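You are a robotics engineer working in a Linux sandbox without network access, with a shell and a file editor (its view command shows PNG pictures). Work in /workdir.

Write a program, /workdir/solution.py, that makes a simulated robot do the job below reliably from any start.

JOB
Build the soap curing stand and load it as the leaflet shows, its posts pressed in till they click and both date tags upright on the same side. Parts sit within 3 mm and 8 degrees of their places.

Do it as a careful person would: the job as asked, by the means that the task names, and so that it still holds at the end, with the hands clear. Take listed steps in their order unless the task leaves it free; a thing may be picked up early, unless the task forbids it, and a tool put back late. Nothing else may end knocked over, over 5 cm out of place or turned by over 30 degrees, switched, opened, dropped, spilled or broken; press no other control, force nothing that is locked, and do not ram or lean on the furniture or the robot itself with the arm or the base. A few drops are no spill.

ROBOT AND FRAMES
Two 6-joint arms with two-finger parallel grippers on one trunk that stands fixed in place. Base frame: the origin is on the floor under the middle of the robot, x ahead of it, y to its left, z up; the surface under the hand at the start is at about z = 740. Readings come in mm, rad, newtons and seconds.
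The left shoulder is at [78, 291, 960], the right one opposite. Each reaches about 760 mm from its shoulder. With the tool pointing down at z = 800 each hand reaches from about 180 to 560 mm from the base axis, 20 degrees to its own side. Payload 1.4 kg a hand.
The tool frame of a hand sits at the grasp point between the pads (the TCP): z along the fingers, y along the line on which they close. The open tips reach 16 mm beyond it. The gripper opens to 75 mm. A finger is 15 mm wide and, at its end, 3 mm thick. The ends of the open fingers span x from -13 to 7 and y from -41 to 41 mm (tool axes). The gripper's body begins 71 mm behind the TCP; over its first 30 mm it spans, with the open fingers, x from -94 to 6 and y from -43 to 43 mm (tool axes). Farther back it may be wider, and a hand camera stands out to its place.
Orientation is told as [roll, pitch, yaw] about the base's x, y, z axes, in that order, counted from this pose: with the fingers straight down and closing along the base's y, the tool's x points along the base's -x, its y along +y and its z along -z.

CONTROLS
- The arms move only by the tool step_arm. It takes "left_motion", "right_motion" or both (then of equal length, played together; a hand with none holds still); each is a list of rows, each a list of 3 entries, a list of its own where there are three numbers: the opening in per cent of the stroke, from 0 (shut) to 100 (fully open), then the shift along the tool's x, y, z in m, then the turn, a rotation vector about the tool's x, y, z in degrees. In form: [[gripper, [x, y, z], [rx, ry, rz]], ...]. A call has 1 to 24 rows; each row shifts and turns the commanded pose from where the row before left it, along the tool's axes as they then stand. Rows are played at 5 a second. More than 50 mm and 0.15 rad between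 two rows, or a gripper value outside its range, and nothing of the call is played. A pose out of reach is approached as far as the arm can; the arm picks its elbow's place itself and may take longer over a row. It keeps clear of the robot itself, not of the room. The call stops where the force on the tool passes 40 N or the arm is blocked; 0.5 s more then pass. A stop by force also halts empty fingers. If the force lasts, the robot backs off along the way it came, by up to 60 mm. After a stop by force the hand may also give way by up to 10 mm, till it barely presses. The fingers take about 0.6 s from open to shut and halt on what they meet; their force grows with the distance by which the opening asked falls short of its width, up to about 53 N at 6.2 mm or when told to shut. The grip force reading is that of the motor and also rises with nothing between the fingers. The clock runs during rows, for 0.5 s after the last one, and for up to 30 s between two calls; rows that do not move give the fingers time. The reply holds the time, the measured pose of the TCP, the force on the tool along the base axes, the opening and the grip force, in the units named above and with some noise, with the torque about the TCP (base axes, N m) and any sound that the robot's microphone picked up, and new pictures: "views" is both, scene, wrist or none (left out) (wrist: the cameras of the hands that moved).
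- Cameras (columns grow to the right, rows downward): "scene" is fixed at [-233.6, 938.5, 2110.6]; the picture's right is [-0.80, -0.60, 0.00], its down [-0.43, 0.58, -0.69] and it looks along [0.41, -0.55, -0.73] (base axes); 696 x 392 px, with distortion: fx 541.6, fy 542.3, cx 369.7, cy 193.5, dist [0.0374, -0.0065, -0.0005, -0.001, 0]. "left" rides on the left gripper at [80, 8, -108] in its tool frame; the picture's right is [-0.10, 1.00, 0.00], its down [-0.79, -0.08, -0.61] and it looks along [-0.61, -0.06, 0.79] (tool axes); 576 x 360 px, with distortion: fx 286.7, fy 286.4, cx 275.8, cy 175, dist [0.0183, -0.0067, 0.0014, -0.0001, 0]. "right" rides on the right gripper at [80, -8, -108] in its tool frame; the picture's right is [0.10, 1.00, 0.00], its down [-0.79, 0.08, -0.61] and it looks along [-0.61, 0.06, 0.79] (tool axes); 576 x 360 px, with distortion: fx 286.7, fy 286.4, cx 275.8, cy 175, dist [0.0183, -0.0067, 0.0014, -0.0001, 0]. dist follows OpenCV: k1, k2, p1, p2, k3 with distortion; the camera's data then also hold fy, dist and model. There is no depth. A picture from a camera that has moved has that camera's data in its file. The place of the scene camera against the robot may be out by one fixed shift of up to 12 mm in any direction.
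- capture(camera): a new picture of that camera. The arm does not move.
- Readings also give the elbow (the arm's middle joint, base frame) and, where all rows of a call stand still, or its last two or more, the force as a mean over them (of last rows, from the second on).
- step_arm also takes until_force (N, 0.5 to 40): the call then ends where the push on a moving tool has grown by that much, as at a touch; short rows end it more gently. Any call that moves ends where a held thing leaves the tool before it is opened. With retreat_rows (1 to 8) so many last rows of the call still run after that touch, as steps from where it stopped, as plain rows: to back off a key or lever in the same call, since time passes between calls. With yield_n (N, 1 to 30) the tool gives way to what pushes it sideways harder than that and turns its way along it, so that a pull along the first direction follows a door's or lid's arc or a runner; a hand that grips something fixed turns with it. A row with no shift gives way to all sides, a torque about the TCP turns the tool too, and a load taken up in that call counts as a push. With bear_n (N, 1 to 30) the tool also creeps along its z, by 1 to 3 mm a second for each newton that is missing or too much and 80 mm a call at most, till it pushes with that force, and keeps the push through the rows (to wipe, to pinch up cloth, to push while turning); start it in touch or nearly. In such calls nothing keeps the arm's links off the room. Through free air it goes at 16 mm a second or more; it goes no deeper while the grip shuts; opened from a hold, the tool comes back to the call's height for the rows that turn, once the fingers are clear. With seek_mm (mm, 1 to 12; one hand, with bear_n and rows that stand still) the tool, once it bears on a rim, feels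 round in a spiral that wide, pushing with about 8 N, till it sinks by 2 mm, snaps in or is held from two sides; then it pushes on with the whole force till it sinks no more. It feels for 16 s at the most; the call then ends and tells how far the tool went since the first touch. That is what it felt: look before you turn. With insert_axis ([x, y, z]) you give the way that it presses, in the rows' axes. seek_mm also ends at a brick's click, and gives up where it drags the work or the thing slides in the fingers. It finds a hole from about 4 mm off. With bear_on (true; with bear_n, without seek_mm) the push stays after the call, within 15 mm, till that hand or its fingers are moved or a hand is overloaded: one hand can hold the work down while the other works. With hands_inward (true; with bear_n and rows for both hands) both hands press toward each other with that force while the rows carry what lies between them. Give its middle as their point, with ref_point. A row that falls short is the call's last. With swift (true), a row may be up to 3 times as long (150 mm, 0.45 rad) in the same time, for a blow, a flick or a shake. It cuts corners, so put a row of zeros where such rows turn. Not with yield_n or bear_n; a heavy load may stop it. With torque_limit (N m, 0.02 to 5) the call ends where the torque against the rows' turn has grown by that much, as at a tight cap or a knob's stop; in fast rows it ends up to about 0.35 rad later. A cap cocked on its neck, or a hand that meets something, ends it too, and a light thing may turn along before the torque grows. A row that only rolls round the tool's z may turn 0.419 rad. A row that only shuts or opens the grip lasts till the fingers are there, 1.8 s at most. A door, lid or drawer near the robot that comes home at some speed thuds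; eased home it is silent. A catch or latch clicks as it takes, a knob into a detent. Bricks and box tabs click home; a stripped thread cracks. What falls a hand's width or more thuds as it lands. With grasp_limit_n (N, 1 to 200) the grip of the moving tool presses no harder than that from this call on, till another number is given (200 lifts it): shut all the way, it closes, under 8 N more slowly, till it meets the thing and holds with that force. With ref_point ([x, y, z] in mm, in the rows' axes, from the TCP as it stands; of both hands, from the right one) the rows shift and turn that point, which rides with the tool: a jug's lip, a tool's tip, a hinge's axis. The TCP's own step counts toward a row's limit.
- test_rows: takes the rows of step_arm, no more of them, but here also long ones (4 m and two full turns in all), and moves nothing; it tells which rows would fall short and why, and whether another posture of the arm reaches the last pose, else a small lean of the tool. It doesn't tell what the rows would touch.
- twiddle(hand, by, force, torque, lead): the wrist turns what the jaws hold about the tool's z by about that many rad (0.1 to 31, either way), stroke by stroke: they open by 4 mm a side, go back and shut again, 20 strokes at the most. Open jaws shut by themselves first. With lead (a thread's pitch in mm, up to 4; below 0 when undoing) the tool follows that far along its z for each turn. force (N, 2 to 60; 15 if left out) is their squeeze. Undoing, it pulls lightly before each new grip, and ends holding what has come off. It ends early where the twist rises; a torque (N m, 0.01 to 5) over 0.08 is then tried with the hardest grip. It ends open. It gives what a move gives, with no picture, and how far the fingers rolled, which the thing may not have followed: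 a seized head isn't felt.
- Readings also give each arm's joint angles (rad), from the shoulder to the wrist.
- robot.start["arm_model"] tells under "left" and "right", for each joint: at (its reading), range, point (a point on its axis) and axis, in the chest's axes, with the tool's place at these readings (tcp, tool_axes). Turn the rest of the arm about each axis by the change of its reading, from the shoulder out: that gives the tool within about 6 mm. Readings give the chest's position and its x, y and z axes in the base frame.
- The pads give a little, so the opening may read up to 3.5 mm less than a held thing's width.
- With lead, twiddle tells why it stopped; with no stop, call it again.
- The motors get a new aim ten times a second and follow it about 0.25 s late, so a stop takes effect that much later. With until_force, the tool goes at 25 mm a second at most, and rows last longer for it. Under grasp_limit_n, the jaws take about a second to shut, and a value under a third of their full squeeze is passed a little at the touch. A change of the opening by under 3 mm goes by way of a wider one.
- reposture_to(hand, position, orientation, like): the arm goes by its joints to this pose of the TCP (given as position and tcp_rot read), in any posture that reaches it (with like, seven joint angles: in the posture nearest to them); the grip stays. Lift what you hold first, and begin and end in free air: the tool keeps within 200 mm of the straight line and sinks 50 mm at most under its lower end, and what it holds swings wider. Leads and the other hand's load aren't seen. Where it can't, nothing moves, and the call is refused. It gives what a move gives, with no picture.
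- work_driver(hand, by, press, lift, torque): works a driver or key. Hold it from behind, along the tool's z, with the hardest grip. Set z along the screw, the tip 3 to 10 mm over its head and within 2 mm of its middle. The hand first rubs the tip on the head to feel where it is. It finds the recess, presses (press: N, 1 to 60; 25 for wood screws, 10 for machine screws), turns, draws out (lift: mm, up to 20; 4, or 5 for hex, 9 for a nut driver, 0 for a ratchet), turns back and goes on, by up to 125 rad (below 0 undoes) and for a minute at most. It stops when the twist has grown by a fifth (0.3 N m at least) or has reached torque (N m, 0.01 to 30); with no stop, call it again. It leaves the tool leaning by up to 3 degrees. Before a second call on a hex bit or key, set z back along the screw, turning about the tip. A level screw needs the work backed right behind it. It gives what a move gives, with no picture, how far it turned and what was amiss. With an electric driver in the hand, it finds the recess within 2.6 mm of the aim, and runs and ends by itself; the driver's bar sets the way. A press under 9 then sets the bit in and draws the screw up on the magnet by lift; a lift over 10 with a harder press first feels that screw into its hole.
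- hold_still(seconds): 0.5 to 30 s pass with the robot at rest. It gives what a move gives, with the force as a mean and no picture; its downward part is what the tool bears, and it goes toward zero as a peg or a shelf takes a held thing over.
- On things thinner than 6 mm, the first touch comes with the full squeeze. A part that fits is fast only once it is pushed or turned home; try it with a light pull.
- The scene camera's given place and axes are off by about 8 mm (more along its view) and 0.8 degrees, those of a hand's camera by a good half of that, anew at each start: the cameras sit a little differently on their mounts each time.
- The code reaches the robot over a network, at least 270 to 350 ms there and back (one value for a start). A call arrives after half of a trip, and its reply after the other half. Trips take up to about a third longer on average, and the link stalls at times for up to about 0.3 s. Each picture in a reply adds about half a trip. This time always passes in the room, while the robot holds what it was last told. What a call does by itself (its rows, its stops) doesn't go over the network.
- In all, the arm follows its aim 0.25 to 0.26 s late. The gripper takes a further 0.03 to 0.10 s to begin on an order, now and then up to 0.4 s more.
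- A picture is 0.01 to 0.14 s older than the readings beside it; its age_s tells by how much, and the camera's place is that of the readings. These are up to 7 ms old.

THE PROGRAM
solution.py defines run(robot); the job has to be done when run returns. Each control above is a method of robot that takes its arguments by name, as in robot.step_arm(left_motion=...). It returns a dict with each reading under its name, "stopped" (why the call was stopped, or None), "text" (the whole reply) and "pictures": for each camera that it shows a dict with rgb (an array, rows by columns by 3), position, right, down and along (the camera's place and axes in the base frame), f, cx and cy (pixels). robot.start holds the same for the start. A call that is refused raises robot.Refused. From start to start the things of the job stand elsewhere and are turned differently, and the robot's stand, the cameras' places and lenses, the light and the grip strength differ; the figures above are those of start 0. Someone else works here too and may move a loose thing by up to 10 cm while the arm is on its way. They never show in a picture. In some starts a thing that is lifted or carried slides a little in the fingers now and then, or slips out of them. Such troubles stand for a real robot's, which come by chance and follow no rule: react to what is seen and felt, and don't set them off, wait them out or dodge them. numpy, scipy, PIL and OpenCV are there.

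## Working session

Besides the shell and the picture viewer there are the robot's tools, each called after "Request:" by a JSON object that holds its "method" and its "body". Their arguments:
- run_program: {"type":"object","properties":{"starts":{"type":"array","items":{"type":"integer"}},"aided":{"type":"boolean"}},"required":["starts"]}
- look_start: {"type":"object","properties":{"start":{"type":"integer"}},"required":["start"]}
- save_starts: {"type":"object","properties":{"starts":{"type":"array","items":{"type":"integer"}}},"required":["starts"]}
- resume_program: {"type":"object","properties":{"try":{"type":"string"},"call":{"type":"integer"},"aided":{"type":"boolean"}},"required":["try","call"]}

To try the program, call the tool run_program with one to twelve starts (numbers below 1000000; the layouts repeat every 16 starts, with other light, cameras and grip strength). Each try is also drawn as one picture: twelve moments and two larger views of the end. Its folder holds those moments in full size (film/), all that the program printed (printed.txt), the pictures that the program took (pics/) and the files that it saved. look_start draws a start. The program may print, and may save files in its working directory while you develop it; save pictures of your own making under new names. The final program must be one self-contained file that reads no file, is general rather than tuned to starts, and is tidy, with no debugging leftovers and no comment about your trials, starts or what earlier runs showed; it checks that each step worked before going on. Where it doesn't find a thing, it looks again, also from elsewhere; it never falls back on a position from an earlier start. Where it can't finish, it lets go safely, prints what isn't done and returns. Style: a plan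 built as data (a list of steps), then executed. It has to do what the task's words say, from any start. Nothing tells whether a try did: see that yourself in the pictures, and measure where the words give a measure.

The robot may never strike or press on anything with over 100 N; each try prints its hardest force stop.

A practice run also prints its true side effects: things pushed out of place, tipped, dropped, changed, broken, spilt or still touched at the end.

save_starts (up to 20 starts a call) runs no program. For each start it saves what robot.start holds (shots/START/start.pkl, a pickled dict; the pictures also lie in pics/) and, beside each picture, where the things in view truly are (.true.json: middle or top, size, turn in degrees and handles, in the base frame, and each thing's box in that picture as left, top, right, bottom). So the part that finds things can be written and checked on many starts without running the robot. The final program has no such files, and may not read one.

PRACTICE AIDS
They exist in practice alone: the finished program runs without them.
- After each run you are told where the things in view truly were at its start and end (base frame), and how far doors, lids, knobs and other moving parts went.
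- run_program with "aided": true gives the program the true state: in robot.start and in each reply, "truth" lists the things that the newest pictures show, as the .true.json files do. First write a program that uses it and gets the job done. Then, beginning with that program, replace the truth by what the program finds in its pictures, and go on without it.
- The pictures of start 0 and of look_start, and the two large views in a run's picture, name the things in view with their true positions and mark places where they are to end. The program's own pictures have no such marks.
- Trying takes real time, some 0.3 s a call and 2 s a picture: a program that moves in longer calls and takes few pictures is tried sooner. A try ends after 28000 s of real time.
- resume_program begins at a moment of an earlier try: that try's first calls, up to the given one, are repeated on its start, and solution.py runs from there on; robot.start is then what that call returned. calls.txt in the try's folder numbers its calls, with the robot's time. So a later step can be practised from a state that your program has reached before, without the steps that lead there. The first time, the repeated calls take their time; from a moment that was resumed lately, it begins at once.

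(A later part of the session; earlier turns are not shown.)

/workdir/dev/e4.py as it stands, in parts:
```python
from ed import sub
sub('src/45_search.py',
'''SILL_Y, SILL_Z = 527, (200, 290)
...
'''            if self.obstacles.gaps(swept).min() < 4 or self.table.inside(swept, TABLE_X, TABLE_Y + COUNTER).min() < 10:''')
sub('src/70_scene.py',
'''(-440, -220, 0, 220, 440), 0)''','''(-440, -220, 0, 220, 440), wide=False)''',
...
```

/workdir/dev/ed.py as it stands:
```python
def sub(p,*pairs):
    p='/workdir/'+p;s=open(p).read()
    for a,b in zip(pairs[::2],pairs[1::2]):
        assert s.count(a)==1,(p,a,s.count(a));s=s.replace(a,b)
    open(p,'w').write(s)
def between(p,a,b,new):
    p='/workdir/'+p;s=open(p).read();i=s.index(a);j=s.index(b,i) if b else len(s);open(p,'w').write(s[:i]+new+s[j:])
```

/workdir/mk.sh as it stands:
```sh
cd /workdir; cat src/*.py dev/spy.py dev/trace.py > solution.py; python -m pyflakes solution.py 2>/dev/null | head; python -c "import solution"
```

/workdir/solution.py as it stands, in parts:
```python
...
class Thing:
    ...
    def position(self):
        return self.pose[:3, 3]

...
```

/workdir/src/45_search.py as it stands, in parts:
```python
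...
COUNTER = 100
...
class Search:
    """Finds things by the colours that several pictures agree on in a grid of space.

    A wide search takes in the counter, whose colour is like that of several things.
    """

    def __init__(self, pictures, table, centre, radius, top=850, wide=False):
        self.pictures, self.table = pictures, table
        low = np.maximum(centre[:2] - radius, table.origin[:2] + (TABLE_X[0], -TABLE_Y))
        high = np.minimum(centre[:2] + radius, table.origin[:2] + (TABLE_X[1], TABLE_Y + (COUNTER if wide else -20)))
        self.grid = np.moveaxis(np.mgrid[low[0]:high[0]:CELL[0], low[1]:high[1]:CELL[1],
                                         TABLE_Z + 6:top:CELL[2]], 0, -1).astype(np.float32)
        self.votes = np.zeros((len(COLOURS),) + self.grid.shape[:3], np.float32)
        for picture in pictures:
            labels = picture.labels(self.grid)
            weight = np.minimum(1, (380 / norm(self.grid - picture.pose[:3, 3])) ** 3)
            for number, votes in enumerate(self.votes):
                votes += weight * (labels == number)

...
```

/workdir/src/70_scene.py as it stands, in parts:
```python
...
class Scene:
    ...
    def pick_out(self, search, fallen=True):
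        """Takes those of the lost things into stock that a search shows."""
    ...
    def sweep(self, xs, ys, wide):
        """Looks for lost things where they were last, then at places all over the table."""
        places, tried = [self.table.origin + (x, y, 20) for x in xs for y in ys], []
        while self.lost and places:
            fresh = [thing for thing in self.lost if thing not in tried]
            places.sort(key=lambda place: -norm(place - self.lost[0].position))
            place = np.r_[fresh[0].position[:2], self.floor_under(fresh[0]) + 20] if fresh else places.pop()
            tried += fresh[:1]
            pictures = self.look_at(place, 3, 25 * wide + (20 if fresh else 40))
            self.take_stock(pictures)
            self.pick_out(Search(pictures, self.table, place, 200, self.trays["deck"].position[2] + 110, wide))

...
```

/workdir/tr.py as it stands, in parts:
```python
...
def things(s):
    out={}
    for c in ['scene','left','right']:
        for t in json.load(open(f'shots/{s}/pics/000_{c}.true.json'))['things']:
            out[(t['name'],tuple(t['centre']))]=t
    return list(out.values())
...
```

```bash
cd /workdir/dev && cat > e5.py <<'E'
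from ed import sub
sub('src/70_scene.py',
'''            self.pick_out(Search(pictures, self.table, place, 200, self.trays["deck"].position[2] + 110, wide))''',
'''            counter = wide and all(thing.kind == "soap" for thing in self.lost)
            self.pick_out(Search(pictures, self.table, place, 200, self.trays["deck"].position[2] + 110, counter))''')
sub('src/45_search.py',
'''    A wide search takes in the counter, whose colour is like that of several things.
''','''    With counter, the search goes on beyond the table's end. Only soaps stand out from its wood.
''','top=850, wide=False','top=850, counter=False','(COUNTER if wide else -20)','(COUNTER if counter else -20)')
E
python e5.py; cd ..; sh mk.sh; python -c "import ast;ast.parse(open('solution.py').read())"; sed -n 1,100p src/10_geometry.py; sed -n 1,94p src/20_arm.py
```

```text
"""Builds the soap curing stand and loads it as the leaflet shows.

Lengths are in mm and poses are 4 x 4 matrices in the robot's base frame. Everything is
found with the two hand cameras. The job itself is the list PLAN at the end of the file.
"""
import copy
import functools
import itertools
from collections import namedtuple

import cv2
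import numpy as np


class Trouble(Exception):
    """Something did not work as it should."""


class Hopeless(Exception):
    """The job can't be finished."""


class Dropped(Trouble):
    """A held thing has left the fingers."""

    def __init__(self, thing):
        super().__init__(f"the {thing.name} slipped out of the fingers")
        self.thing = thing


# ------------------------------------------------------------------------------ geometry

X, Y, Z = np.eye(3)
inverse = np.linalg.inv


def norm(vectors):
    return np.linalg.norm(vectors, axis=-1)


def unit(vectors):
    return vectors / (norm(vectors)[..., None] + 1e-12)


def shift(position):
    pose = np.eye(4)
    pose[:3, 3] = position
    return pose


def twist(step):
    """The pose of a step given as three shifts and a rotation vector in rad."""
    pose = shift(step[:3])
    pose[:3, :3] = cv2.Rodrigues(np.array(step[3:], float))[0]
    return pose


def turn(axis, degrees):
    return twist(np.r_[0, 0, 0, axis * np.radians(degrees)])


def difference(start, end):
    """The step that leads from one pose to another, in the axes of the first."""
    step = inverse(start) @ end
    return np.r_[step[:3, 3], cv2.Rodrigues(step[:3, :3].copy())[0].ravel()]


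def apart(first, second):
    """Distance and angle in degrees between two poses."""
    step = difference(first, second)
    return norm(step[:3]), np.degrees(norm(step[3:]))


def carry(pose, points):
    """Points given in a frame, in the frame that its pose is given in."""
    return points @ pose[:3, :3].T + pose[:3, 3]


def heading(vector):
    return np.degrees(np.arctan2(vector[1], vector[0]))


def level(position, yaw):
    return shift(position) @ turn(Z, yaw)


def hand_pose(position, yaw=0, lean=0, roll=0):
    """Fingers down, turned by yaw; a positive lean points them away from the camera."""
    return level(position, yaw) @ turn(X, roll) @ turn(Y, 180 - lean)


def straight(start, end, pace, least=0):
    """Poses on the straight way to end, at most pace mm apart."""
    step = difference(start, end)
    count = int(max(norm(step[:3]) / pace, norm(step[3:]) * 300 / pace, least)) + 1
    return [start @ twist(step * (k + 1) / count) for k in range(count)]


# ---------------------------------------------------------------------------------- arms

UPPER_ARM, FOREARM, FOREARM_BEND = 264.0, np.hypot(60, 245), np.arctan2(60, 245)
WRIST_LINK = 74.0
WRIST_TO_TCP = np.array([44.0, 0.0, 166.3])
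JOINT_LOW = np.array([-2.58, -1.535, 0.035, -1.535, 0.035, -2.059])
JOINT_HIGH = np.array([3.01, 2.059, 3.05, 1.535, 3.106, 2.059])
STROKE = 75.0
# The joints give with the posture, but only slowly: by about so many rad in a row.
GIVE_PACE = 0.012
# The arm trails the rows of a move by up to so many.
LAG_ROWS = 2


def spin(axis, angle):
    """Rotation matrices about a coordinate axis (0, 1, 2) for an array of angles."""
    matrix = np.zeros(np.shape(angle) + (3, 3))
    first, second = (axis + 1) % 3, (axis + 2) % 3
    matrix[..., axis, axis] = 1
    matrix[..., first, first] = matrix[..., second, second] = np.cos(angle)
    matrix[..., second, first] = np.sin(angle)
    matrix[..., first, second] = -np.sin(angle)
    return matrix


class Chain:
    """The kinematics of one arm as drawn. All methods take arrays of joints or poses."""

    def __init__(self, side):
        self.side = side
        self.shoulder = np.array([60.0, 300.0 * side, 960.0])
        self.flange = np.array([[1, 0, 0], [0, 0, -side], [0, side, 0]], float)

    def links(self, joints):
        """Elbow, end of the forearm and wrist."""
        azimuth = -self.side * joints[..., :1]
        pitch = np.cumsum(joints[..., 1:4], axis=-1) - [0, FOREARM_BEND, 0]
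        lengths = np.array([UPPER_ARM, FOREARM, WRIST_LINK])
        out = 20 + np.cumsum(lengths * np.sin(pitch), axis=-1)
        up = np.cumsum(lengths * np.cos(pitch), axis=-1)
        return self.shoulder + np.stack([out * np.cos(azimuth), out * np.sin(azimuth), up], -1)

    def forward(self, joints):
        rotation = (spin(2, -self.side * joints[..., 0]) @ spin(1, joints[..., 1:4].sum(-1))
                    @ spin(0, -self.side * joints[..., 4]) @ spin(1, joints[..., 5]) @ self.flange)
        pose = np.zeros(joints.shape[:-1] + (4, 4))
        pose[..., :3, :3] = rotation
        pose[..., :3, 3] = self.links(joints)[..., 2, :] + rotation @ WRIST_TO_TCP
        pose[..., 3, 3] = 1
        return pose

    def solve(self, pose):
        """The joints for a pose, and by how many mm the arm could stretch farther."""
        rotation = pose[..., :3, :3]
        wrist = pose[..., :3, 3] - rotation @ WRIST_TO_TCP - self.shoulder
        azimuth = np.arctan2(wrist[..., 1], wrist[..., 0])
        local = spin(2, -azimuth) @ rotation
        pitch = np.arctan2(local[..., 0, 2], local[..., 2, 2]) % (2 * np.pi)
        out = norm(wrist[..., :2]) - 20 - WRIST_LINK * np.sin(pitch)
        up = wrist[..., 2] - WRIST_LINK * np.cos(pitch)
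        span = np.hypot(out, up)
        bend = np.arccos(np.clip((span ** 2 - UPPER_ARM ** 2 - FOREARM ** 2)
                                 / (2 * UPPER_ARM * FOREARM), -1, 1))
        upper = np.arctan2(out, up) - np.arctan2(FOREARM * np.sin(bend),
                                                 UPPER_ARM + FOREARM * np.cos(bend))
        elbow = bend + FOREARM_BEND
        local = spin(1, -pitch) @ local
        swing = np.arctan2(local[..., 2, 2], -self.side * local[..., 1, 2])
        local = spin(0, self.side * swing) @ local @ self.flange.T
        joints = np.stack([-self.side * azimuth, upper, elbow, pitch - upper - elbow, swing,
                           np.arctan2(local[..., 0, 2], local[..., 0, 0])], -1)
        return joints, UPPER_ARM + FOREARM - span


def sag(joints):
    """How far the arm's own weight bends its joints, against a middling posture."""
    pitch = np.cumsum(joints[..., 1:4], axis=-1) - [0, FOREARM_BEND, 0]
    lever = np.sin(pitch)
    hand = (1.0 + 0.8 * np.sin(joints[..., 4])) * lever[..., 2]
    bent = np.zeros_like(joints)
    bent[..., 1] = 0.03 * (8.7 * lever[..., 0] + 5.2 * lever[..., 1] + hand - 10)
    bent[..., 2] = 0.2 * (5.2 * lever[..., 1] + hand - 5.5)
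    bent[..., 3] = 0.35 * (hand - 0.7)
    return np.radians(bent)


class Arm:
    """One arm. Poses are true ones: the errors of its readings are taken out here.

    error holds the offsets of the six joints, the shift of the shoulder and the step by
    which the camera sits off its mount.
    """

    def __init__(self, robot, name, side):
```

Request:
{"method": "run_program", "body": {"starts": [128,130,133,134,135,136,139,140,141,142,143,195], "aided": true}}

```text
start 128: the program ran to its end; ended at 847 s after 414 calls; force stops 0; side effects: none; picture: runs/035_start128/film.png
truly, at the start (base frame, mm): curing stand base middle [536.0, -72.0, 761.0], turned -90.0 degrees; upper deck middle [396.0, -72.0, 775.0], turned -90.0 degrees; fresh charcoal soap middle [398.0, -339.0, 771.0], turned 89.0 degrees; fresh clay soap middle [553.0, 154.0, 771.0], turned 106.0 degrees; fresh charcoal soap middle [725.0, -335.0, 765.0], turned 139.0 degrees; fresh clay soap middle [368.0, 386.0, 768.0], turned -18.0 degrees; fresh charcoal soap middle [692.0, 231.0, 765.0], turned 63.0 degrees; fresh clay soap middle [387.0, -520.0, 765.0], turned -85.0 degrees; fresh rose soap middle [430.0, 229.0, 771.0], turned 135.0 degrees; fresh honey soap middle [517.0, -306.0, 771.0], turned 156.0 degrees; fresh rose soap middle [544.0, 402.0, 765.0], turned 72.0 degrees; fresh honey soap middle [521.0, -475.0, 771.0], turned 178.0 degrees; fresh rose soap middle [504.0, 246.0, 771.0], turned 168.0 degrees; fresh honey soap middle [418.0, -279.0, 771.0], turned -98.0 degrees; blue date tag middle [348.0, -422.0, 766.0], turned -90.0 degrees; orange date tag middle [348.0, -332.0, 766.0], turned -90.0 degrees
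truly, at the end (base frame, mm): curing stand base middle [536.0, -72.0, 761.0], turned -90.0 degrees; upper deck middle [536.0, -71.0, 875.0], turned -90.0 degrees; fresh charcoal soap middle [535.0, -151.0, 789.0], turned 90.0 degrees; fresh clay soap middle [538.0, -107.0, 789.0], turned 90.0 degrees; fresh charcoal soap middle [537.0, -35.0, 789.0], turned 90.0 degrees; fresh clay soap middle [537.0, 6.0, 789.0], turned -90.0 degrees; fresh charcoal soap middle [537.0, 49.0, 789.0], turned 90.0 degrees; fresh clay soap middle [536.0, -193.0, 789.0], turned -90.0 degrees; fresh rose soap middle [536.0, -149.0, 879.0], turned 91.0 degrees; fresh honey soap middle [536.0, 7.0, 879.0], turned 90.0 degrees; fresh rose soap middle [536.0, -36.0, 879.0], turned 90.0 degrees; fresh honey soap middle [535.0, -191.0, 879.0], turned -90.0 degrees; fresh rose soap middle [536.0, 50.0, 879.0], turned -90.0 degrees; fresh honey soap middle [535.0, -107.0, 879.0], turned -90.0 degrees; blue date tag middle [500.0, -72.0, 784.0], turned 90.0 degrees; orange date tag middle [498.0, -72.0, 874.0], turned 90.0 degrees
END calls 414 cpu 85 troubles 0 seated 19

start 130: the program ran to its end; ended at 1045 s after 506 calls; force stops 0; side effects: none; picture: runs/035_start130/film.png
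truly, at the start (base frame, mm): curing stand base middle [536.0, -222.0, 761.0], turned -90.0 degrees; upper deck middle [396.0, -222.0, 775.0], turned -90.0 degrees; fresh charcoal soap middle [481.0, -523.0, 771.0], turned 3.0 degrees; fresh clay soap middle [641.0, 50.0, 751.0], turned 160.0 degrees; fresh charcoal soap middle [683.0, -514.0, 765.0], turned -9.0 degrees; fresh clay soap middle [320.0, -74.0, 771.0], turned -176.0 degrees; fresh charcoal soap middle [497.0, 140.0, 771.0], turned -147.0 degrees; fresh clay soap middle [628.0, -638.0, 751.0], turned -116.0 degrees; fresh rose soap middle [623.0, 177.0, 751.0], turned -70.0 degrees; fresh honey soap middle [324.0, -671.0, 769.0], turned 16.0 degrees; fresh rose soap middle [435.0, 14.0, 771.0], turned 149.0 degrees; fresh honey soap middle [477.0, -691.0, 765.0], turned -67.0 degrees; fresh rose soap middle [556.0, 278.0, 765.0], turned 120.0 degrees; fresh honey soap middle [483.0, -449.0, 771.0], turned 61.0 degrees; blue date tag middle [348.0, -572.0, 766.0], turned -90.0 degrees; orange date tag middle [348.0, -482.0, 766.0], turned -90.0 degrees
truly, at the end (base frame, mm): curing stand base middle [536.0, -222.0, 761.0], turned -90.0 degrees; upper deck middle [537.0, -223.0, 875.0], turned -90.0 degrees; fresh charcoal soap middle [536.0, -186.0, 789.0], turned 90.0 degrees; fresh clay soap middle [537.0, -144.0, 789.0], turned -90.0 degrees; fresh charcoal soap middle [536.0, -301.0, 789.0], turned -90.0 degrees; fresh clay soap middle [536.0, -344.0, 789.0], turned 90.0 degrees; fresh charcoal soap middle [535.0, -102.0, 789.0], turned -90.0 degrees; fresh clay soap middle [537.0, -259.0, 789.0], turned 90.0 degrees; fresh rose soap middle [536.0, -188.0, 879.0], turned 90.0 degrees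; fresh honey soap middle [537.0, -259.0, 879.0], turned 90.0 degrees; fresh rose soap middle [536.0, -301.0, 879.0], turned 90.0 degrees; fresh honey soap middle [535.0, -344.0, 879.0], turned -90.0 degrees; fresh rose soap middle [537.0, -101.0, 879.0], turned 91.0 degrees; fresh honey soap middle [537.0, -145.0, 879.0], turned 89.0 degrees; blue date tag middle [500.0, -223.0, 784.0], turned -90.0 degrees; orange date tag middle [499.0, -223.0, 874.0], turned 90.0 degrees
Trying again: the rose soap slipped out of the fingers
END calls 506 cpu 102 troubles 1 seated 19

start 133: the program ran to its end; ended at 1010 s after 487 calls; force stops 0; side effects: none; picture: runs/035_start133/film.png
truly, at the start (base frame, mm): curing stand base middle [536.0, -122.0, 761.0], turned -90.0 degrees; upper deck middle [396.0, -122.0, 775.0], turned -90.0 degrees; fresh charcoal soap middle [418.0, -448.0, 771.0], turned 70.0 degrees; fresh clay soap middle [535.0, 167.0, 771.0], turned 97.0 degrees; fresh charcoal soap middle [436.0, -357.0, 771.0], turned -90.0 degrees; fresh clay soap middle [474.0, 300.0, 771.0], turned 85.0 degrees; fresh charcoal soap middle [415.0, 174.0, 771.0], turned -73.0 degrees; fresh clay soap middle [463.0, -532.0, 771.0], turned -65.0 degrees; fresh rose soap middle [493.0, 233.0, 771.0], turned 72.0 degrees; fresh honey soap middle [300.0, -526.0, 765.0], turned 174.0 degrees; fresh rose soap middle [434.0, 394.0, 765.0], turned 86.0 degrees; fresh honey soap middle [563.0, -441.0, 771.0], turned 97.0 degrees; fresh rose soap middle [630.0, 328.0, 751.0], turned 5.0 degrees; fresh honey soap middle [553.0, -524.0, 771.0], turned 62.0 degrees; blue date tag middle [348.0, -472.0, 766.0], turned -90.0 degrees; orange date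 tag middle [348.0, -382.0, 766.0], turned -90.0 degrees
truly, at the end (base frame, mm): curing stand base middle [536.0, -122.0, 761.0], turned -90.0 degrees; upper deck middle [537.0, -121.0, 875.0], turned -90.0 degrees; fresh charcoal soap middle [536.0, -86.0, 789.0], turned 90.0 degrees; fresh clay soap middle [536.0, -158.0, 789.0], turned -90.0 degrees; fresh charcoal soap middle [536.0, -201.0, 789.0], turned -90.0 degrees; fresh clay soap middle [537.0, -43.0, 789.0], turned 91.0 degrees; fresh charcoal soap middle [535.0, 0.0, 789.0], turned -90.0 degrees; fresh clay soap middle [537.0, -243.0, 789.0], turned -91.0 degrees; fresh rose soap middle [538.0, 0.0, 879.0], turned 91.0 degrees; fresh honey soap middle [536.0, -243.0, 879.0], turned -90.0 degrees; fresh rose soap middle [538.0, -84.0, 879.0], turned 90.0 degrees; fresh honey soap middle [537.0, -158.0, 879.0], turned 90.0 degrees; fresh rose soap middle [538.0, -200.0, 879.0], turned 90.0 degrees; fresh honey soap middle [538.0, -43.0, 879.0], turned 90.0 degrees; blue date tag middle [500.0, -121.0, 784.0], turned 90.0 degrees; orange date tag middle [500.0, -120.0, 874.0], turned 90.0 degrees
Trying again: the charcoal soap is not seen in its place
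Trying again: the clay soap slipped out of the fingers
END calls 487 cpu 86 troubles 2 seated 19

start 134: the program ran to its end; ended at 962 s after 462 calls; force stops 0; side effects: none; picture: runs/035_start134/film.png
truly, at the start (base frame, mm): curing stand base middle [486.0, -172.0, 761.0], turned -90.0 degrees; upper deck middle [346.0, -172.0, 775.0], turned -90.0 degrees; fresh charcoal soap middle [594.0, -469.0, 765.0], turned 80.0 degrees; fresh clay soap middle [445.0, 171.0, 771.0], turned 121.0 degrees; fresh charcoal soap middle [332.0, -446.0, 771.0], turned 175.0 degrees; fresh clay soap middle [247.0, 66.0, 765.0], turned 180.0 degrees; fresh charcoal soap middle [420.0, 245.0, 771.0], turned -76.0 degrees; fresh clay soap middle [378.0, -379.0, 771.0], turned -80.0 degrees; fresh rose soap middle [585.0, 99.0, 751.0], turned 107.0 degrees; fresh honey soap middle [566.0, -546.0, 769.0], turned 127.0 degrees; fresh rose soap middle [641.0, 149.0, 765.0], turned 165.0 degrees; fresh honey soap middle [500.0, -628.0, 769.0], turned -148.0 degrees; fresh rose soap middle [358.0, 52.0, 771.0], turned 81.0 degrees; fresh honey soap middle [403.0, -457.0, 771.0], turned -97.0 degrees; blue date tag middle [298.0, -522.0, 766.0], turned -90.0 degrees; orange date tag middle [298.0, -432.0, 766.0], turned -90.0 degrees
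truly, at the end (base frame, mm): curing stand base middle [486.0, -172.0, 761.0], turned -90.0 degrees; upper deck middle [486.0, -173.0, 875.0], turned -90.0 degrees; fresh charcoal soap middle [485.0, -251.0, 789.0], turned 90.0 degrees; fresh clay soap middle [487.0, -209.0, 789.0], turned 90.0 degrees; fresh charcoal soap middle [486.0, -137.0, 789.0], turned -90.0 degrees; fresh clay soap middle [487.0, -94.0, 789.0], turned 90.0 degrees; fresh charcoal soap middle [485.0, -52.0, 789.0], turned -90.0 degrees; fresh clay soap middle [486.0, -294.0, 789.0], turned -90.0 degrees; fresh rose soap middle [486.0, -137.0, 879.0], turned 90.0 degrees; fresh honey soap middle [486.0, -210.0, 879.0], turned -91.0 degrees; fresh rose soap middle [486.0, -53.0, 879.0], turned 89.0 degrees; fresh honey soap middle [486.0, -295.0, 879.0], turned -90.0 degrees; fresh rose soap middle [487.0, -252.0, 879.0], turned 90.0 degrees; fresh honey soap middle [486.0, -96.0, 879.0], turned -90.0 degrees; blue date tag middle [450.0, -173.0, 784.0], turned 90.0 degrees; orange date tag middle [450.0, -174.0, 874.0], turned 90.0 degrees
END calls 462 cpu 101 troubles 0 seated 19

start 135: the program ran to its end; ended at 921 s after 432 calls; force stops 0; side effects: none; picture: runs/035_start135/film.png
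truly, at the start (base frame, mm): curing stand base middle [486.0, -122.0, 761.0], turned -90.0 degrees; upper deck middle [346.0, -122.0, 775.0], turned -90.0 degrees; fresh charcoal soap middle [519.0, -590.0, 765.0], turned 53.0 degrees; fresh clay soap middle [419.0, 292.0, 771.0], turned 170.0 degrees; fresh charcoal soap middle [386.0, -357.0, 771.0], turned -90.0 degrees; fresh clay soap middle [345.0, 399.0, 765.0], turned -153.0 degrees; fresh charcoal soap middle [500.0, 220.0, 771.0], turned -72.0 degrees; fresh clay soap middle [488.0, -340.0, 771.0], turned -67.0 degrees; fresh rose soap middle [497.0, 289.0, 771.0], turned 70.0 degrees; fresh honey soap middle [564.0, -410.0, 769.0], turned 67.0 degrees; fresh rose soap middle [624.0, 253.0, 765.0], turned -62.0 degrees; fresh honey soap middle [473.0, -469.0, 771.0], turned -59.0 degrees; fresh rose soap middle [565.0, 146.0, 765.0], turned 3.0 degrees; fresh honey soap middle [318.0, -544.0, 771.0], turned 94.0 degrees; blue date tag middle [298.0, -472.0, 766.0], turned -90.0 degrees; orange date tag middle [298.0, -382.0, 766.0], turned -90.0 degrees
truly, at the end (base frame, mm): curing stand base middle [487.0, -122.0, 761.0], turned -90.0 degrees; upper deck middle [486.0, -121.0, 875.0], turned -90.0 degrees; fresh charcoal soap middle [487.0, -200.0, 789.0], turned 90.0 degrees; fresh clay soap middle [488.0, -157.0, 789.0], turned 90.0 degrees; fresh charcoal soap middle [487.0, -86.0, 789.0], turned -90.0 degrees; fresh clay soap middle [488.0, -44.0, 789.0], turned -89.0 degrees; fresh charcoal soap middle [487.0, -1.0, 789.0], turned -90.0 degrees; fresh clay soap middle [486.0, -244.0, 789.0], turned -90.0 degrees; fresh rose soap middle [485.0, 0.0, 879.0], turned 90.0 degrees; fresh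 honey soap middle [488.0, -157.0, 879.0], turned 90.0 degrees; fresh rose soap middle [487.0, -85.0, 879.0], turned -90.0 degrees; fresh honey soap middle [487.0, -43.0, 879.0], turned -90.0 degrees; fresh rose soap middle [486.0, -200.0, 879.0], turned 90.0 degrees; fresh honey soap middle [487.0, -243.0, 879.0], turned 90.0 degrees; blue date tag middle [451.0, -122.0, 784.0], turned 91.0 degrees; orange date tag middle [449.0, -122.0, 874.0], turned 90.0 degrees
END calls 432 cpu 96 troubles 0 seated 19

start 136: the program ran to its end; ended at 991 s after 476 calls; force stops 0; side effects: none; picture: runs/035_start136/film.png
truly, at the start (base frame, mm): curing stand base middle [586.0, -122.0, 761.0], turned -90.0 degrees; upper deck middle [446.0, -122.0, 775.0], turned -90.0 degrees; fresh charcoal soap middle [603.0, -382.0, 771.0], turned 102.0 degrees; fresh clay soap middle [613.0, 188.0, 771.0], turned -47.0 degrees; fresh charcoal soap middle [484.0, -586.0, 751.0], turned -76.0 degrees; fresh clay soap middle [496.0, 415.0, 765.0], turned 110.0 degrees; fresh charcoal soap middle [611.0, 114.0, 771.0], turned 81.0 degrees; fresh clay soap middle [486.0, -481.0, 771.0], turned -90.0 degrees; fresh rose soap middle [703.0, 198.0, 765.0], turned -179.0 degrees; fresh honey soap middle [496.0, -429.0, 771.0], turned -66.0 degrees; fresh rose soap middle [485.0, 242.0, 771.0], turned 106.0 degrees; fresh honey soap middle [623.0, -532.0, 771.0], turned 9.0 degrees; fresh rose soap middle [581.0, 264.0, 771.0], turned -118.0 degrees; fresh honey soap middle [376.0, -563.0, 770.0], turned 126.0 degrees; blue date tag middle [398.0, -472.0, 766.0], turned -90.0 degrees; orange date tag middle [398.0, -382.0, 766.0], turned -90.0 degrees
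truly, at the end (base frame, mm): curing stand base middle [586.0, -122.0, 761.0], turned -90.0 degrees; upper deck middle [586.0, -122.0, 875.0], turned -90.0 degrees; fresh charcoal soap middle [587.0, -200.0, 789.0], turned 90.0 degrees; fresh clay soap middle [588.0, -157.0, 789.0], turned -90.0 degrees; fresh charcoal soap middle [585.0, -87.0, 789.0], turned 90.0 degrees; fresh clay soap middle [587.0, -44.0, 789.0], turned 92.0 degrees; fresh charcoal soap middle [587.0, -2.0, 789.0], turned 90.0 degrees; fresh clay soap middle [587.0, -244.0, 789.0], turned -90.0 degrees; fresh rose soap middle [586.0, -2.0, 879.0], turned -90.0 degrees; fresh honey soap middle [587.0, -244.0, 879.0], turned -90.0 degrees; fresh rose soap middle [588.0, -201.0, 879.0], turned 90.0 degrees; fresh honey soap middle [587.0, -44.0, 879.0], turned 89.0 degrees; fresh rose soap middle [587.0, -87.0, 879.0], turned -89.0 degrees; fresh honey soap middle [586.0, -159.0, 879.0], turned -89.0 degrees; blue date tag middle [550.0, -121.0, 784.0], turned 90.0 degrees; orange date tag middle [549.0, -122.0, 874.0], turned 90.0 degrees
Trying again: the post slipped out of the fingers
Trying again: the rose soap is not seen in its place
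END calls 476 cpu 83 troubles 2 seated 19

start 139: the program ran to its end; ended at 845 s after 401 calls; force stops 0; side effects: none; picture: runs/035_start139/film.png
truly, at the start (base frame, mm): curing stand base middle [486.0, -22.0, 761.0], turned -90.0 degrees; upper deck middle [346.0, -22.0, 775.0], turned -90.0 degrees; fresh charcoal soap middle [278.0, -474.0, 769.0], turned 146.0 degrees; fresh clay soap middle [485.0, 207.0, 771.0], turned 133.0 degrees; fresh charcoal soap middle [533.0, -264.0, 771.0], turned 112.0 degrees; fresh clay soap middle [371.0, 333.0, 771.0], turned 104.0 degrees; fresh charcoal soap middle [421.0, 424.0, 765.0], turned -92.0 degrees; fresh clay soap middle [354.0, -443.0, 771.0], turned 28.0 degrees; fresh rose soap middle [514.0, 348.0, 771.0], turned -43.0 degrees; fresh honey soap middle [617.0, -463.0, 765.0], turned 30.0 degrees; fresh rose soap middle [526.0, 427.0, 769.0], turned 127.0 degrees; fresh honey soap middle [372.0, -332.0, 771.0], turned 170.0 degrees; fresh rose soap middle [314.0, 486.0, 765.0], turned 134.0 degrees; fresh honey soap middle [457.0, -361.0, 771.0], turned -40.0 degrees; blue date tag middle [298.0, -372.0, 766.0], turned -90.0 degrees; orange date tag middle [298.0, -282.0, 766.0], turned -90.0 degrees
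truly, at the end (base frame, mm): curing stand base middle [486.0, -22.0, 761.0], turned -90.0 degrees; upper deck middle [486.0, -21.0, 875.0], turned -90.0 degrees; fresh charcoal soap middle [487.0, -101.0, 789.0], turned 90.0 degrees; fresh clay soap middle [486.0, -144.0, 789.0], turned 90.0 degrees; fresh rose soap middle [486.0, 14.0, 879.0], turned -91.0 degrees; fresh honey soap middle [487.0, 57.0, 879.0], turned 90.0 degrees; fresh rose soap middle [487.0, -100.0, 879.0], turned 90.0 degrees; fresh honey soap middle [485.0, -56.0, 879.0], turned -90.0 degrees; fresh rose soap middle [486.0, 99.0, 879.0], turned 90.0 degrees; fresh honey soap middle [486.0, -143.0, 879.0], turned -91.0 degrees; orange date tag middle [449.0, -20.0, 874.0], turned -90.0 degrees; corner post middle [452.0, -184.0, 806.0], turned -101.0 degrees; corner post middle [520.0, -184.0, 806.0], turned -160.0 degrees; red tape gun middle [440.0, 727.0, 769.0], turned 10.0 degrees
END calls 401 cpu 89 troubles 0 seated 19

start 140: the program ran to its end; ended at 1005 s after 489 calls; force stops 0; side effects: none; picture: runs/035_start140/film.png
truly, at the start (base frame, mm): curing stand base middle [586.0, -172.0, 761.0], turned -90.0 degrees; upper deck middle [446.0, -172.0, 775.0], turned -90.0 degrees; fresh charcoal soap middle [477.0, -449.0, 771.0], turned 88.0 degrees; fresh clay soap middle [612.0, 54.0, 771.0], turned -82.0 degrees; fresh charcoal soap middle [595.0, -507.0, 771.0], turned -126.0 degrees; fresh clay soap middle [422.0, 333.0, 765.0], turned -26.0 degrees; fresh charcoal soap middle [498.0, 308.0, 765.0], turned 154.0 degrees; fresh clay soap middle [665.0, -439.0, 765.0], turned 174.0 degrees; fresh rose soap middle [457.0, 123.0, 771.0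], turned -40.0 degrees; fresh honey soap middle [383.0, -622.0, 765.0], turned -105.0 degrees; fresh rose soap middle [544.0, 85.0, 771.0], turned -12.0 degrees; fresh honey soap middle [624.0, -639.0, 751.0], turned 100.0 degrees; fresh rose soap middle [568.0, 332.0, 765.0], turned -151.0 degrees; fresh honey soap middle [591.0, -407.0, 771.0], turned -90.0 degrees; blue date tag middle [398.0, -522.0, 766.0], turned -90.0 degrees; orange date tag middle [398.0, -432.0, 766.0], turned -90.0 degrees
truly, at the end (base frame, mm): curing stand base middle [586.0, -172.0, 761.0], turned -90.0 degrees; upper deck middle [587.0, -172.0, 875.0], turned -90.0 degrees; fresh charcoal soap middle [585.0, -250.0, 789.0], turned 90.0 degrees; fresh clay soap middle [587.0, -292.0, 789.0], turned -89.0 degrees; fresh charcoal soap middle [585.0, -137.0, 789.0], turned -90.0 degrees; fresh clay soap middle [587.0, -93.0, 789.0], turned -90.0 degrees; fresh charcoal soap middle [587.0, -52.0, 789.0], turned 90.0 degrees; fresh clay soap middle [587.0, -208.0, 789.0], turned 90.0 degrees; fresh rose soap middle [588.0, -251.0, 879.0], turned -90.0 degrees; fresh honey soap middle [588.0, -94.0, 879.0], turned -90.0 degrees; fresh rose soap middle [588.0, -137.0, 879.0], turned -90.0 degrees; fresh honey soap middle [588.0, -209.0, 879.0], turned 90.0 degrees; fresh rose soap middle [588.0, -51.0, 879.0], turned -90.0 degrees; fresh honey soap middle [588.0, -293.0, 879.0], turned -90.0 degrees; blue date tag middle [550.0, -172.0, 784.0], turned 90.0 degrees; orange date tag middle [550.0, -172.0, 874.0], turned 90.0 degrees
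END calls 489 cpu 78 troubles 0 seated 19

start 141: the program ran to its end; ended at 902 s after 443 calls; force stops 0; side effects: none; picture: runs/035_start141/film.png
truly, at the start (base frame, mm): curing stand base middle [486.0, -72.0, 761.0], turned -90.0 degrees; upper deck middle [346.0, -72.0, 775.0], turned -90.0 degrees; fresh charcoal soap middle [434.0, -355.0, 771.0], turned -104.0 degrees; fresh clay soap middle [453.0, 167.0, 771.0], turned -119.0 degrees; fresh charcoal soap middle [284.0, -517.0, 769.0], turned -49.0 degrees; fresh clay soap middle [603.0, 297.0, 765.0], turned -123.0 degrees; fresh charcoal soap middle [545.0, 389.0, 751.0], turned -100.0 degrees; fresh clay soap middle [407.0, -458.0, 771.0], turned 60.0 degrees; fresh rose soap middle [395.0, 430.0, 765.0], turned 173.0 degrees; fresh honey soap middle [495.0, -451.0, 771.0], turned 173.0 degrees; fresh rose soap middle [552.0, 197.0, 770.0], turned 124.0 degrees; fresh honey soap middle [565.0, -484.0, 769.0], turned -79.0 degrees; fresh rose soap middle [461.0, 366.0, 770.0], turned 20.0 degrees; fresh honey soap middle [671.0, -340.0, 765.0], turned 174.0 degrees; blue date tag middle [298.0, -422.0, 766.0], turned -90.0 degrees; orange date tag middle [298.0, -332.0, 766.0], turned -90.0 degrees
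truly, at the end (base frame, mm): curing stand base middle [486.0, -72.0, 761.0], turned -90.0 degrees; upper deck middle [487.0, -73.0, 875.0], turned -90.0 degrees; fresh charcoal soap middle [487.0, -36.0, 789.0], turned -90.0 degrees; fresh clay soap middle [487.0, 6.0, 789.0], turned -90.0 degrees; fresh charcoal soap middle [486.0, -151.0, 789.0], turned 90.0 degrees; fresh clay soap middle [487.0, -107.0, 789.0], turned -90.0 degrees; fresh charcoal soap middle [486.0, 48.0, 789.0], turned -90.0 degrees; fresh clay soap middle [487.0, -193.0, 789.0], turned 90.0 degrees; fresh rose soap middle [489.0, -152.0, 879.0], turned 91.0 degrees; fresh honey soap middle [488.0, -193.0, 879.0], turned -90.0 degrees; fresh rose soap middle [488.0, 48.0, 879.0], turned 89.0 degrees; fresh honey soap middle [487.0, 5.0, 879.0], turned -90.0 degrees; fresh rose soap middle [488.0, -38.0, 879.0], turned -90.0 degrees; fresh honey soap middle [487.0, -109.0, 879.0], turned 92.0 degrees; blue date tag middle [450.0, -71.0, 784.0], turned 90.0 degrees; orange date tag middle [450.0, -72.0, 874.0], turned -90.0 degrees
END calls 443 cpu 96 troubles 0 seated 19

start 142: the program ran to its end; ended at 983 s after 470 calls; force stops 0; side effects: none; picture: runs/035_start142/film.png
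truly, at the start (base frame, mm): curing stand base middle [486.0, -22.0, 761.0], turned -90.0 degrees; upper deck middle [346.0, -22.0, 775.0], turned -90.0 degrees; fresh charcoal soap middle [461.0, -470.0, 769.0], turned -163.0 degrees; fresh clay soap middle [555.0, 347.0, 770.0], turned 129.0 degrees; fresh charcoal soap middle [612.0, -451.0, 765.0], turned -14.0 degrees; fresh clay soap middle [386.0, 275.0, 771.0], turned -90.0 degrees; fresh charcoal soap middle [390.0, 413.0, 771.0], turned 22.0 degrees; fresh clay soap middle [405.0, -343.0, 771.0], turned -81.0 degrees; fresh rose soap middle [452.0, 430.0, 769.0], turned 162.0 degrees; fresh honey soap middle [367.0, -491.0, 751.0], turned -107.0 degrees; fresh rose soap middle [530.0, 255.0, 771.0], turned 177.0 degrees; fresh honey soap middle [665.0, -306.0, 765.0], turned 70.0 degrees; fresh rose soap middle [427.0, 343.0, 771.0], turned -85.0 degrees; fresh honey soap middle [503.0, -361.0, 771.0], turned 155.0 degrees; blue date tag middle [298.0, -372.0, 766.0], turned -90.0 degrees; orange date tag middle [298.0, -282.0, 766.0], turned -90.0 degrees
truly, at the end (base frame, mm): curing stand base middle [486.0, -22.0, 761.0], turned -90.0 degrees; upper deck middle [487.0, -21.0, 875.0], turned -90.0 degrees; fresh charcoal soap middle [487.0, 13.0, 789.0], turned -90.0 degrees; fresh clay soap middle [485.0, -58.0, 789.0], turned 90.0 degrees; fresh charcoal soap middle [486.0, -101.0, 789.0], turned 90.0 degrees; fresh clay soap middle [486.0, 57.0, 789.0], turned -90.0 degrees; fresh charcoal soap middle [485.0, 99.0, 789.0], turned 90.0 degrees; fresh clay soap middle [486.0, -144.0, 789.0], turned -90.0 degrees; fresh rose soap middle [488.0, -100.0, 879.0], turned 91.0 degrees; fresh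 honey soap middle [487.0, -58.0, 879.0], turned -91.0 degrees; fresh rose soap middle [488.0, 14.0, 879.0], turned -90.0 degrees; fresh honey soap middle [486.0, 57.0, 879.0], turned -90.0 degrees; fresh rose soap middle [486.0, 100.0, 879.0], turned -90.0 degrees; fresh honey soap middle [487.0, -143.0, 879.0], turned 90.0 degrees; blue date tag middle [450.0, -23.0, 784.0], turned 90.0 degrees; orange date tag middle [449.0, -22.0, 874.0], turned -90.0 degrees
Trying again: the honey soap slipped out of the fingers
END calls 470 cpu 99 troubles 1 seated 19

start 143: the program ran to its end; ended at 1106 s after 487 calls; force stops 0; side effects: none; picture: runs/035_start143/film.png
truly, at the start (base frame, mm): curing stand base middle [536.0, -222.0, 761.0], turned -90.0 degrees; upper deck middle [397.0, -243.0, 775.0], turned 82.0 degrees; fresh charcoal soap middle [702.0, -618.0, 765.0], turned -173.0 degrees; fresh clay soap middle [425.0, 62.0, 771.0], turned 94.0 degrees; fresh charcoal soap middle [438.0, -507.0, 771.0], turned 44.0 degrees; fresh clay soap middle [591.0, 204.0, 771.0], turned 179.0 degrees; fresh charcoal soap middle [559.0, 41.0, 771.0], turned 3.0 degrees; fresh clay soap middle [336.0, -671.0, 765.0], turned -86.0 degrees; fresh rose soap middle [640.0, 67.0, 765.0], turned 68.0 degrees; fresh honey soap middle [517.0, -501.0, 771.0], turned -28.0 degrees; fresh rose soap middle [466.0, 242.0, 751.0], turned -78.0 degrees; fresh honey soap middle [481.0, -593.0, 771.0], turned -150.0 degrees; fresh rose soap middle [436.0, 13.0, 771.0], turned -90.0 degrees; fresh honey soap middle [398.0, -594.0, 771.0], turned -136.0 degrees; blue date tag middle [348.0, -572.0, 766.0], turned -90.0 degrees; orange date tag middle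 [348.0, -482.0, 766.0], turned -90.0 degrees
truly, at the end (base frame, mm): curing stand base middle [536.0, -222.0, 761.0], turned -90.0 degrees; upper deck middle [536.0, -222.0, 875.0], turned -90.0 degrees; fresh charcoal soap middle [537.0, -301.0, 789.0], turned 90.0 degrees; fresh clay soap middle [536.0, -258.0, 789.0], turned 90.0 degrees; fresh charcoal soap middle [536.0, -186.0, 789.0], turned 90.0 degrees; fresh clay soap middle [537.0, -143.0, 789.0], turned -91.0 degrees; fresh charcoal soap middle [537.0, -100.0, 789.0], turned -90.0 degrees; fresh clay soap middle [535.0, -342.0, 789.0], turned 90.0 degrees; fresh rose soap middle [537.0, -186.0, 879.0], turned 90.0 degrees; fresh honey soap middle [535.0, -143.0, 879.0], turned -90.0 degrees; fresh rose soap middle [535.0, -101.0, 879.0], turned 91.0 degrees; fresh honey soap middle [537.0, -257.0, 879.0], turned -90.0 degrees; fresh rose soap middle [536.0, -300.0, 879.0], turned -90.0 degrees; fresh honey soap middle [537.0, -343.0, 879.0], turned -90.0 degrees; blue date tag middle [500.0, -221.0, 784.0], turned 91.0 degrees; orange date tag middle [499.0, -221.0, 874.0], turned 90.0 degrees
Trying again: the charcoal soap is not seen in its place
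END calls 487 cpu 119 troubles 1 seated 19

start 195: the program ran to its end; ended at 1090 s after 510 calls; force stops 0; side effects: none; picture: runs/035_start195/film.png
truly, at the start (base frame, mm): curing stand base middle [552.0, -77.0, 761.0], turned 89.0 degrees; upper deck middle [420.0, -119.0, 775.0], turned -92.0 degrees; fresh charcoal soap middle [377.0, -385.0, 771.0], turned -3.0 degrees; fresh clay soap middle [552.0, 233.0, 771.0], turned 72.0 degrees; fresh charcoal soap middle [567.0, -501.0, 771.0], turned 104.0 degrees; fresh clay soap middle [436.0, 225.0, 771.0], turned -90.0 degrees; fresh charcoal soap middle [411.0, 379.0, 769.0], turned 40.0 degrees; fresh clay soap middle [296.0, -281.0, 765.0], turned -178.0 degrees; fresh rose soap middle [432.0, 161.0, 771.0], turned 22.0 degrees; fresh honey soap middle [397.0, -475.0, 771.0], turned 80.0 degrees; fresh rose soap middle [463.0, 292.0, 771.0], turned -33.0 degrees; fresh honey soap middle [463.0, -403.0, 771.0], turned 28.0 degrees; fresh rose soap middle [575.0, 433.0, 765.0], turned -141.0 degrees; fresh honey soap middle [616.0, -321.0, 769.0], turned -69.0 degrees; blue date tag middle [348.0, -422.0, 766.0], turned -90.0 degrees; orange date tag middle [348.0, -332.0, 766.0], turned -90.0 degrees
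truly, at the end (base frame, mm): curing stand base middle [552.0, -77.0, 761.0], turned 89.0 degrees; upper deck middle [551.0, -77.0, 875.0], turned 89.0 degrees; fresh charcoal soap middle [548.0, -197.0, 789.0], turned -91.0 degrees; fresh clay soap middle [553.0, -41.0, 789.0], turned 89.0 degrees; fresh charcoal soap middle [552.0, -114.0, 789.0], turned 89.0 degrees; fresh clay soap middle [554.0, 44.0, 789.0], turned -91.0 degrees; fresh charcoal soap middle [554.0, 1.0, 789.0], turned 89.0 degrees; fresh clay soap middle [549.0, -154.0, 789.0], turned -91.0 degrees; fresh rose soap middle [550.0, -112.0, 879.0], turned 88.0 degrees; fresh honey soap middle [552.0, -40.0, 879.0], turned 89.0 degrees; fresh rose soap middle [552.0, 1.0, 879.0], turned -92.0 degrees; fresh honey soap middle [549.0, -154.0, 879.0], turned 89.0 degrees; fresh rose soap middle [548.0, -197.0, 879.0], turned -91.0 degrees; fresh honey soap middle [554.0, 45.0, 879.0], turned -91.0 degrees; blue date tag middle [586.0, -77.0, 784.0], turned 89.0 degrees; orange date tag middle [587.0, -77.0, 874.0], turned 89.0 degrees
Trying again: the post is not seen in its place
Trying again: the rose soap slipped out of the fingers
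Trying again: the rose soap slipped out of the fingers
Trying again: the rose soap slipped out of the fingers
END calls 510 cpu 104 troubles 4 seated 19
```

```bash
cd /workdir && ls && wc -l src/*.py && grep -n "functools" src/*.py | head && grep -n "return darkness" -B12 src/40_trays.py | head -40 && ls runs | tail -5
```

```text
dev
k0.py
mk.sh
pics
runs
shots
solution.py
src
start0
tr.py
v
    98 src/10_geometry.py
   206 src/20_arm.py
   128 src/25_shapes.py
   280 src/30_picture.py
   167 src/40_trays.py
   251 src/45_search.py
   108 src/50_room.py
   341 src/60_planner.py
   352 src/70_scene.py
   464 src/80_job.py
    42 src/90_plan.py
  2437 total
src/10_geometry.py:7:import functools
src/30_picture.py:88:    @functools.cached_property
153-        lines = np.array([[(side * (SLOT_X + x), y, TRAY_TOP[tray.kind]) for y in range(-16, 17, 4)]
154-                          for x in (-6, -1, 0, 1, 6)], float)
155-        ratios = []
156-        for picture in pictures:
157-            points = carry(tray.pose, lines)
158-            pixels = picture.project(points)
159-            if picture.sees(points, pixels).all():
160-                light = np.median(picture.colours(pixels)[..., 0], 1) + 5
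161-                ratios.append(light[1:4].min() / light[[0, 4]].min())
162-        darkness.append(np.median(ratios) if ratios else 0.9)
163-    if darkness[1] < darkness[0]:
164-        tray.pose = tray.pose @ turn(Z, 180)
165:    return darkness
035_start140
035_start141
035_start142
035_start143
035_start195
```

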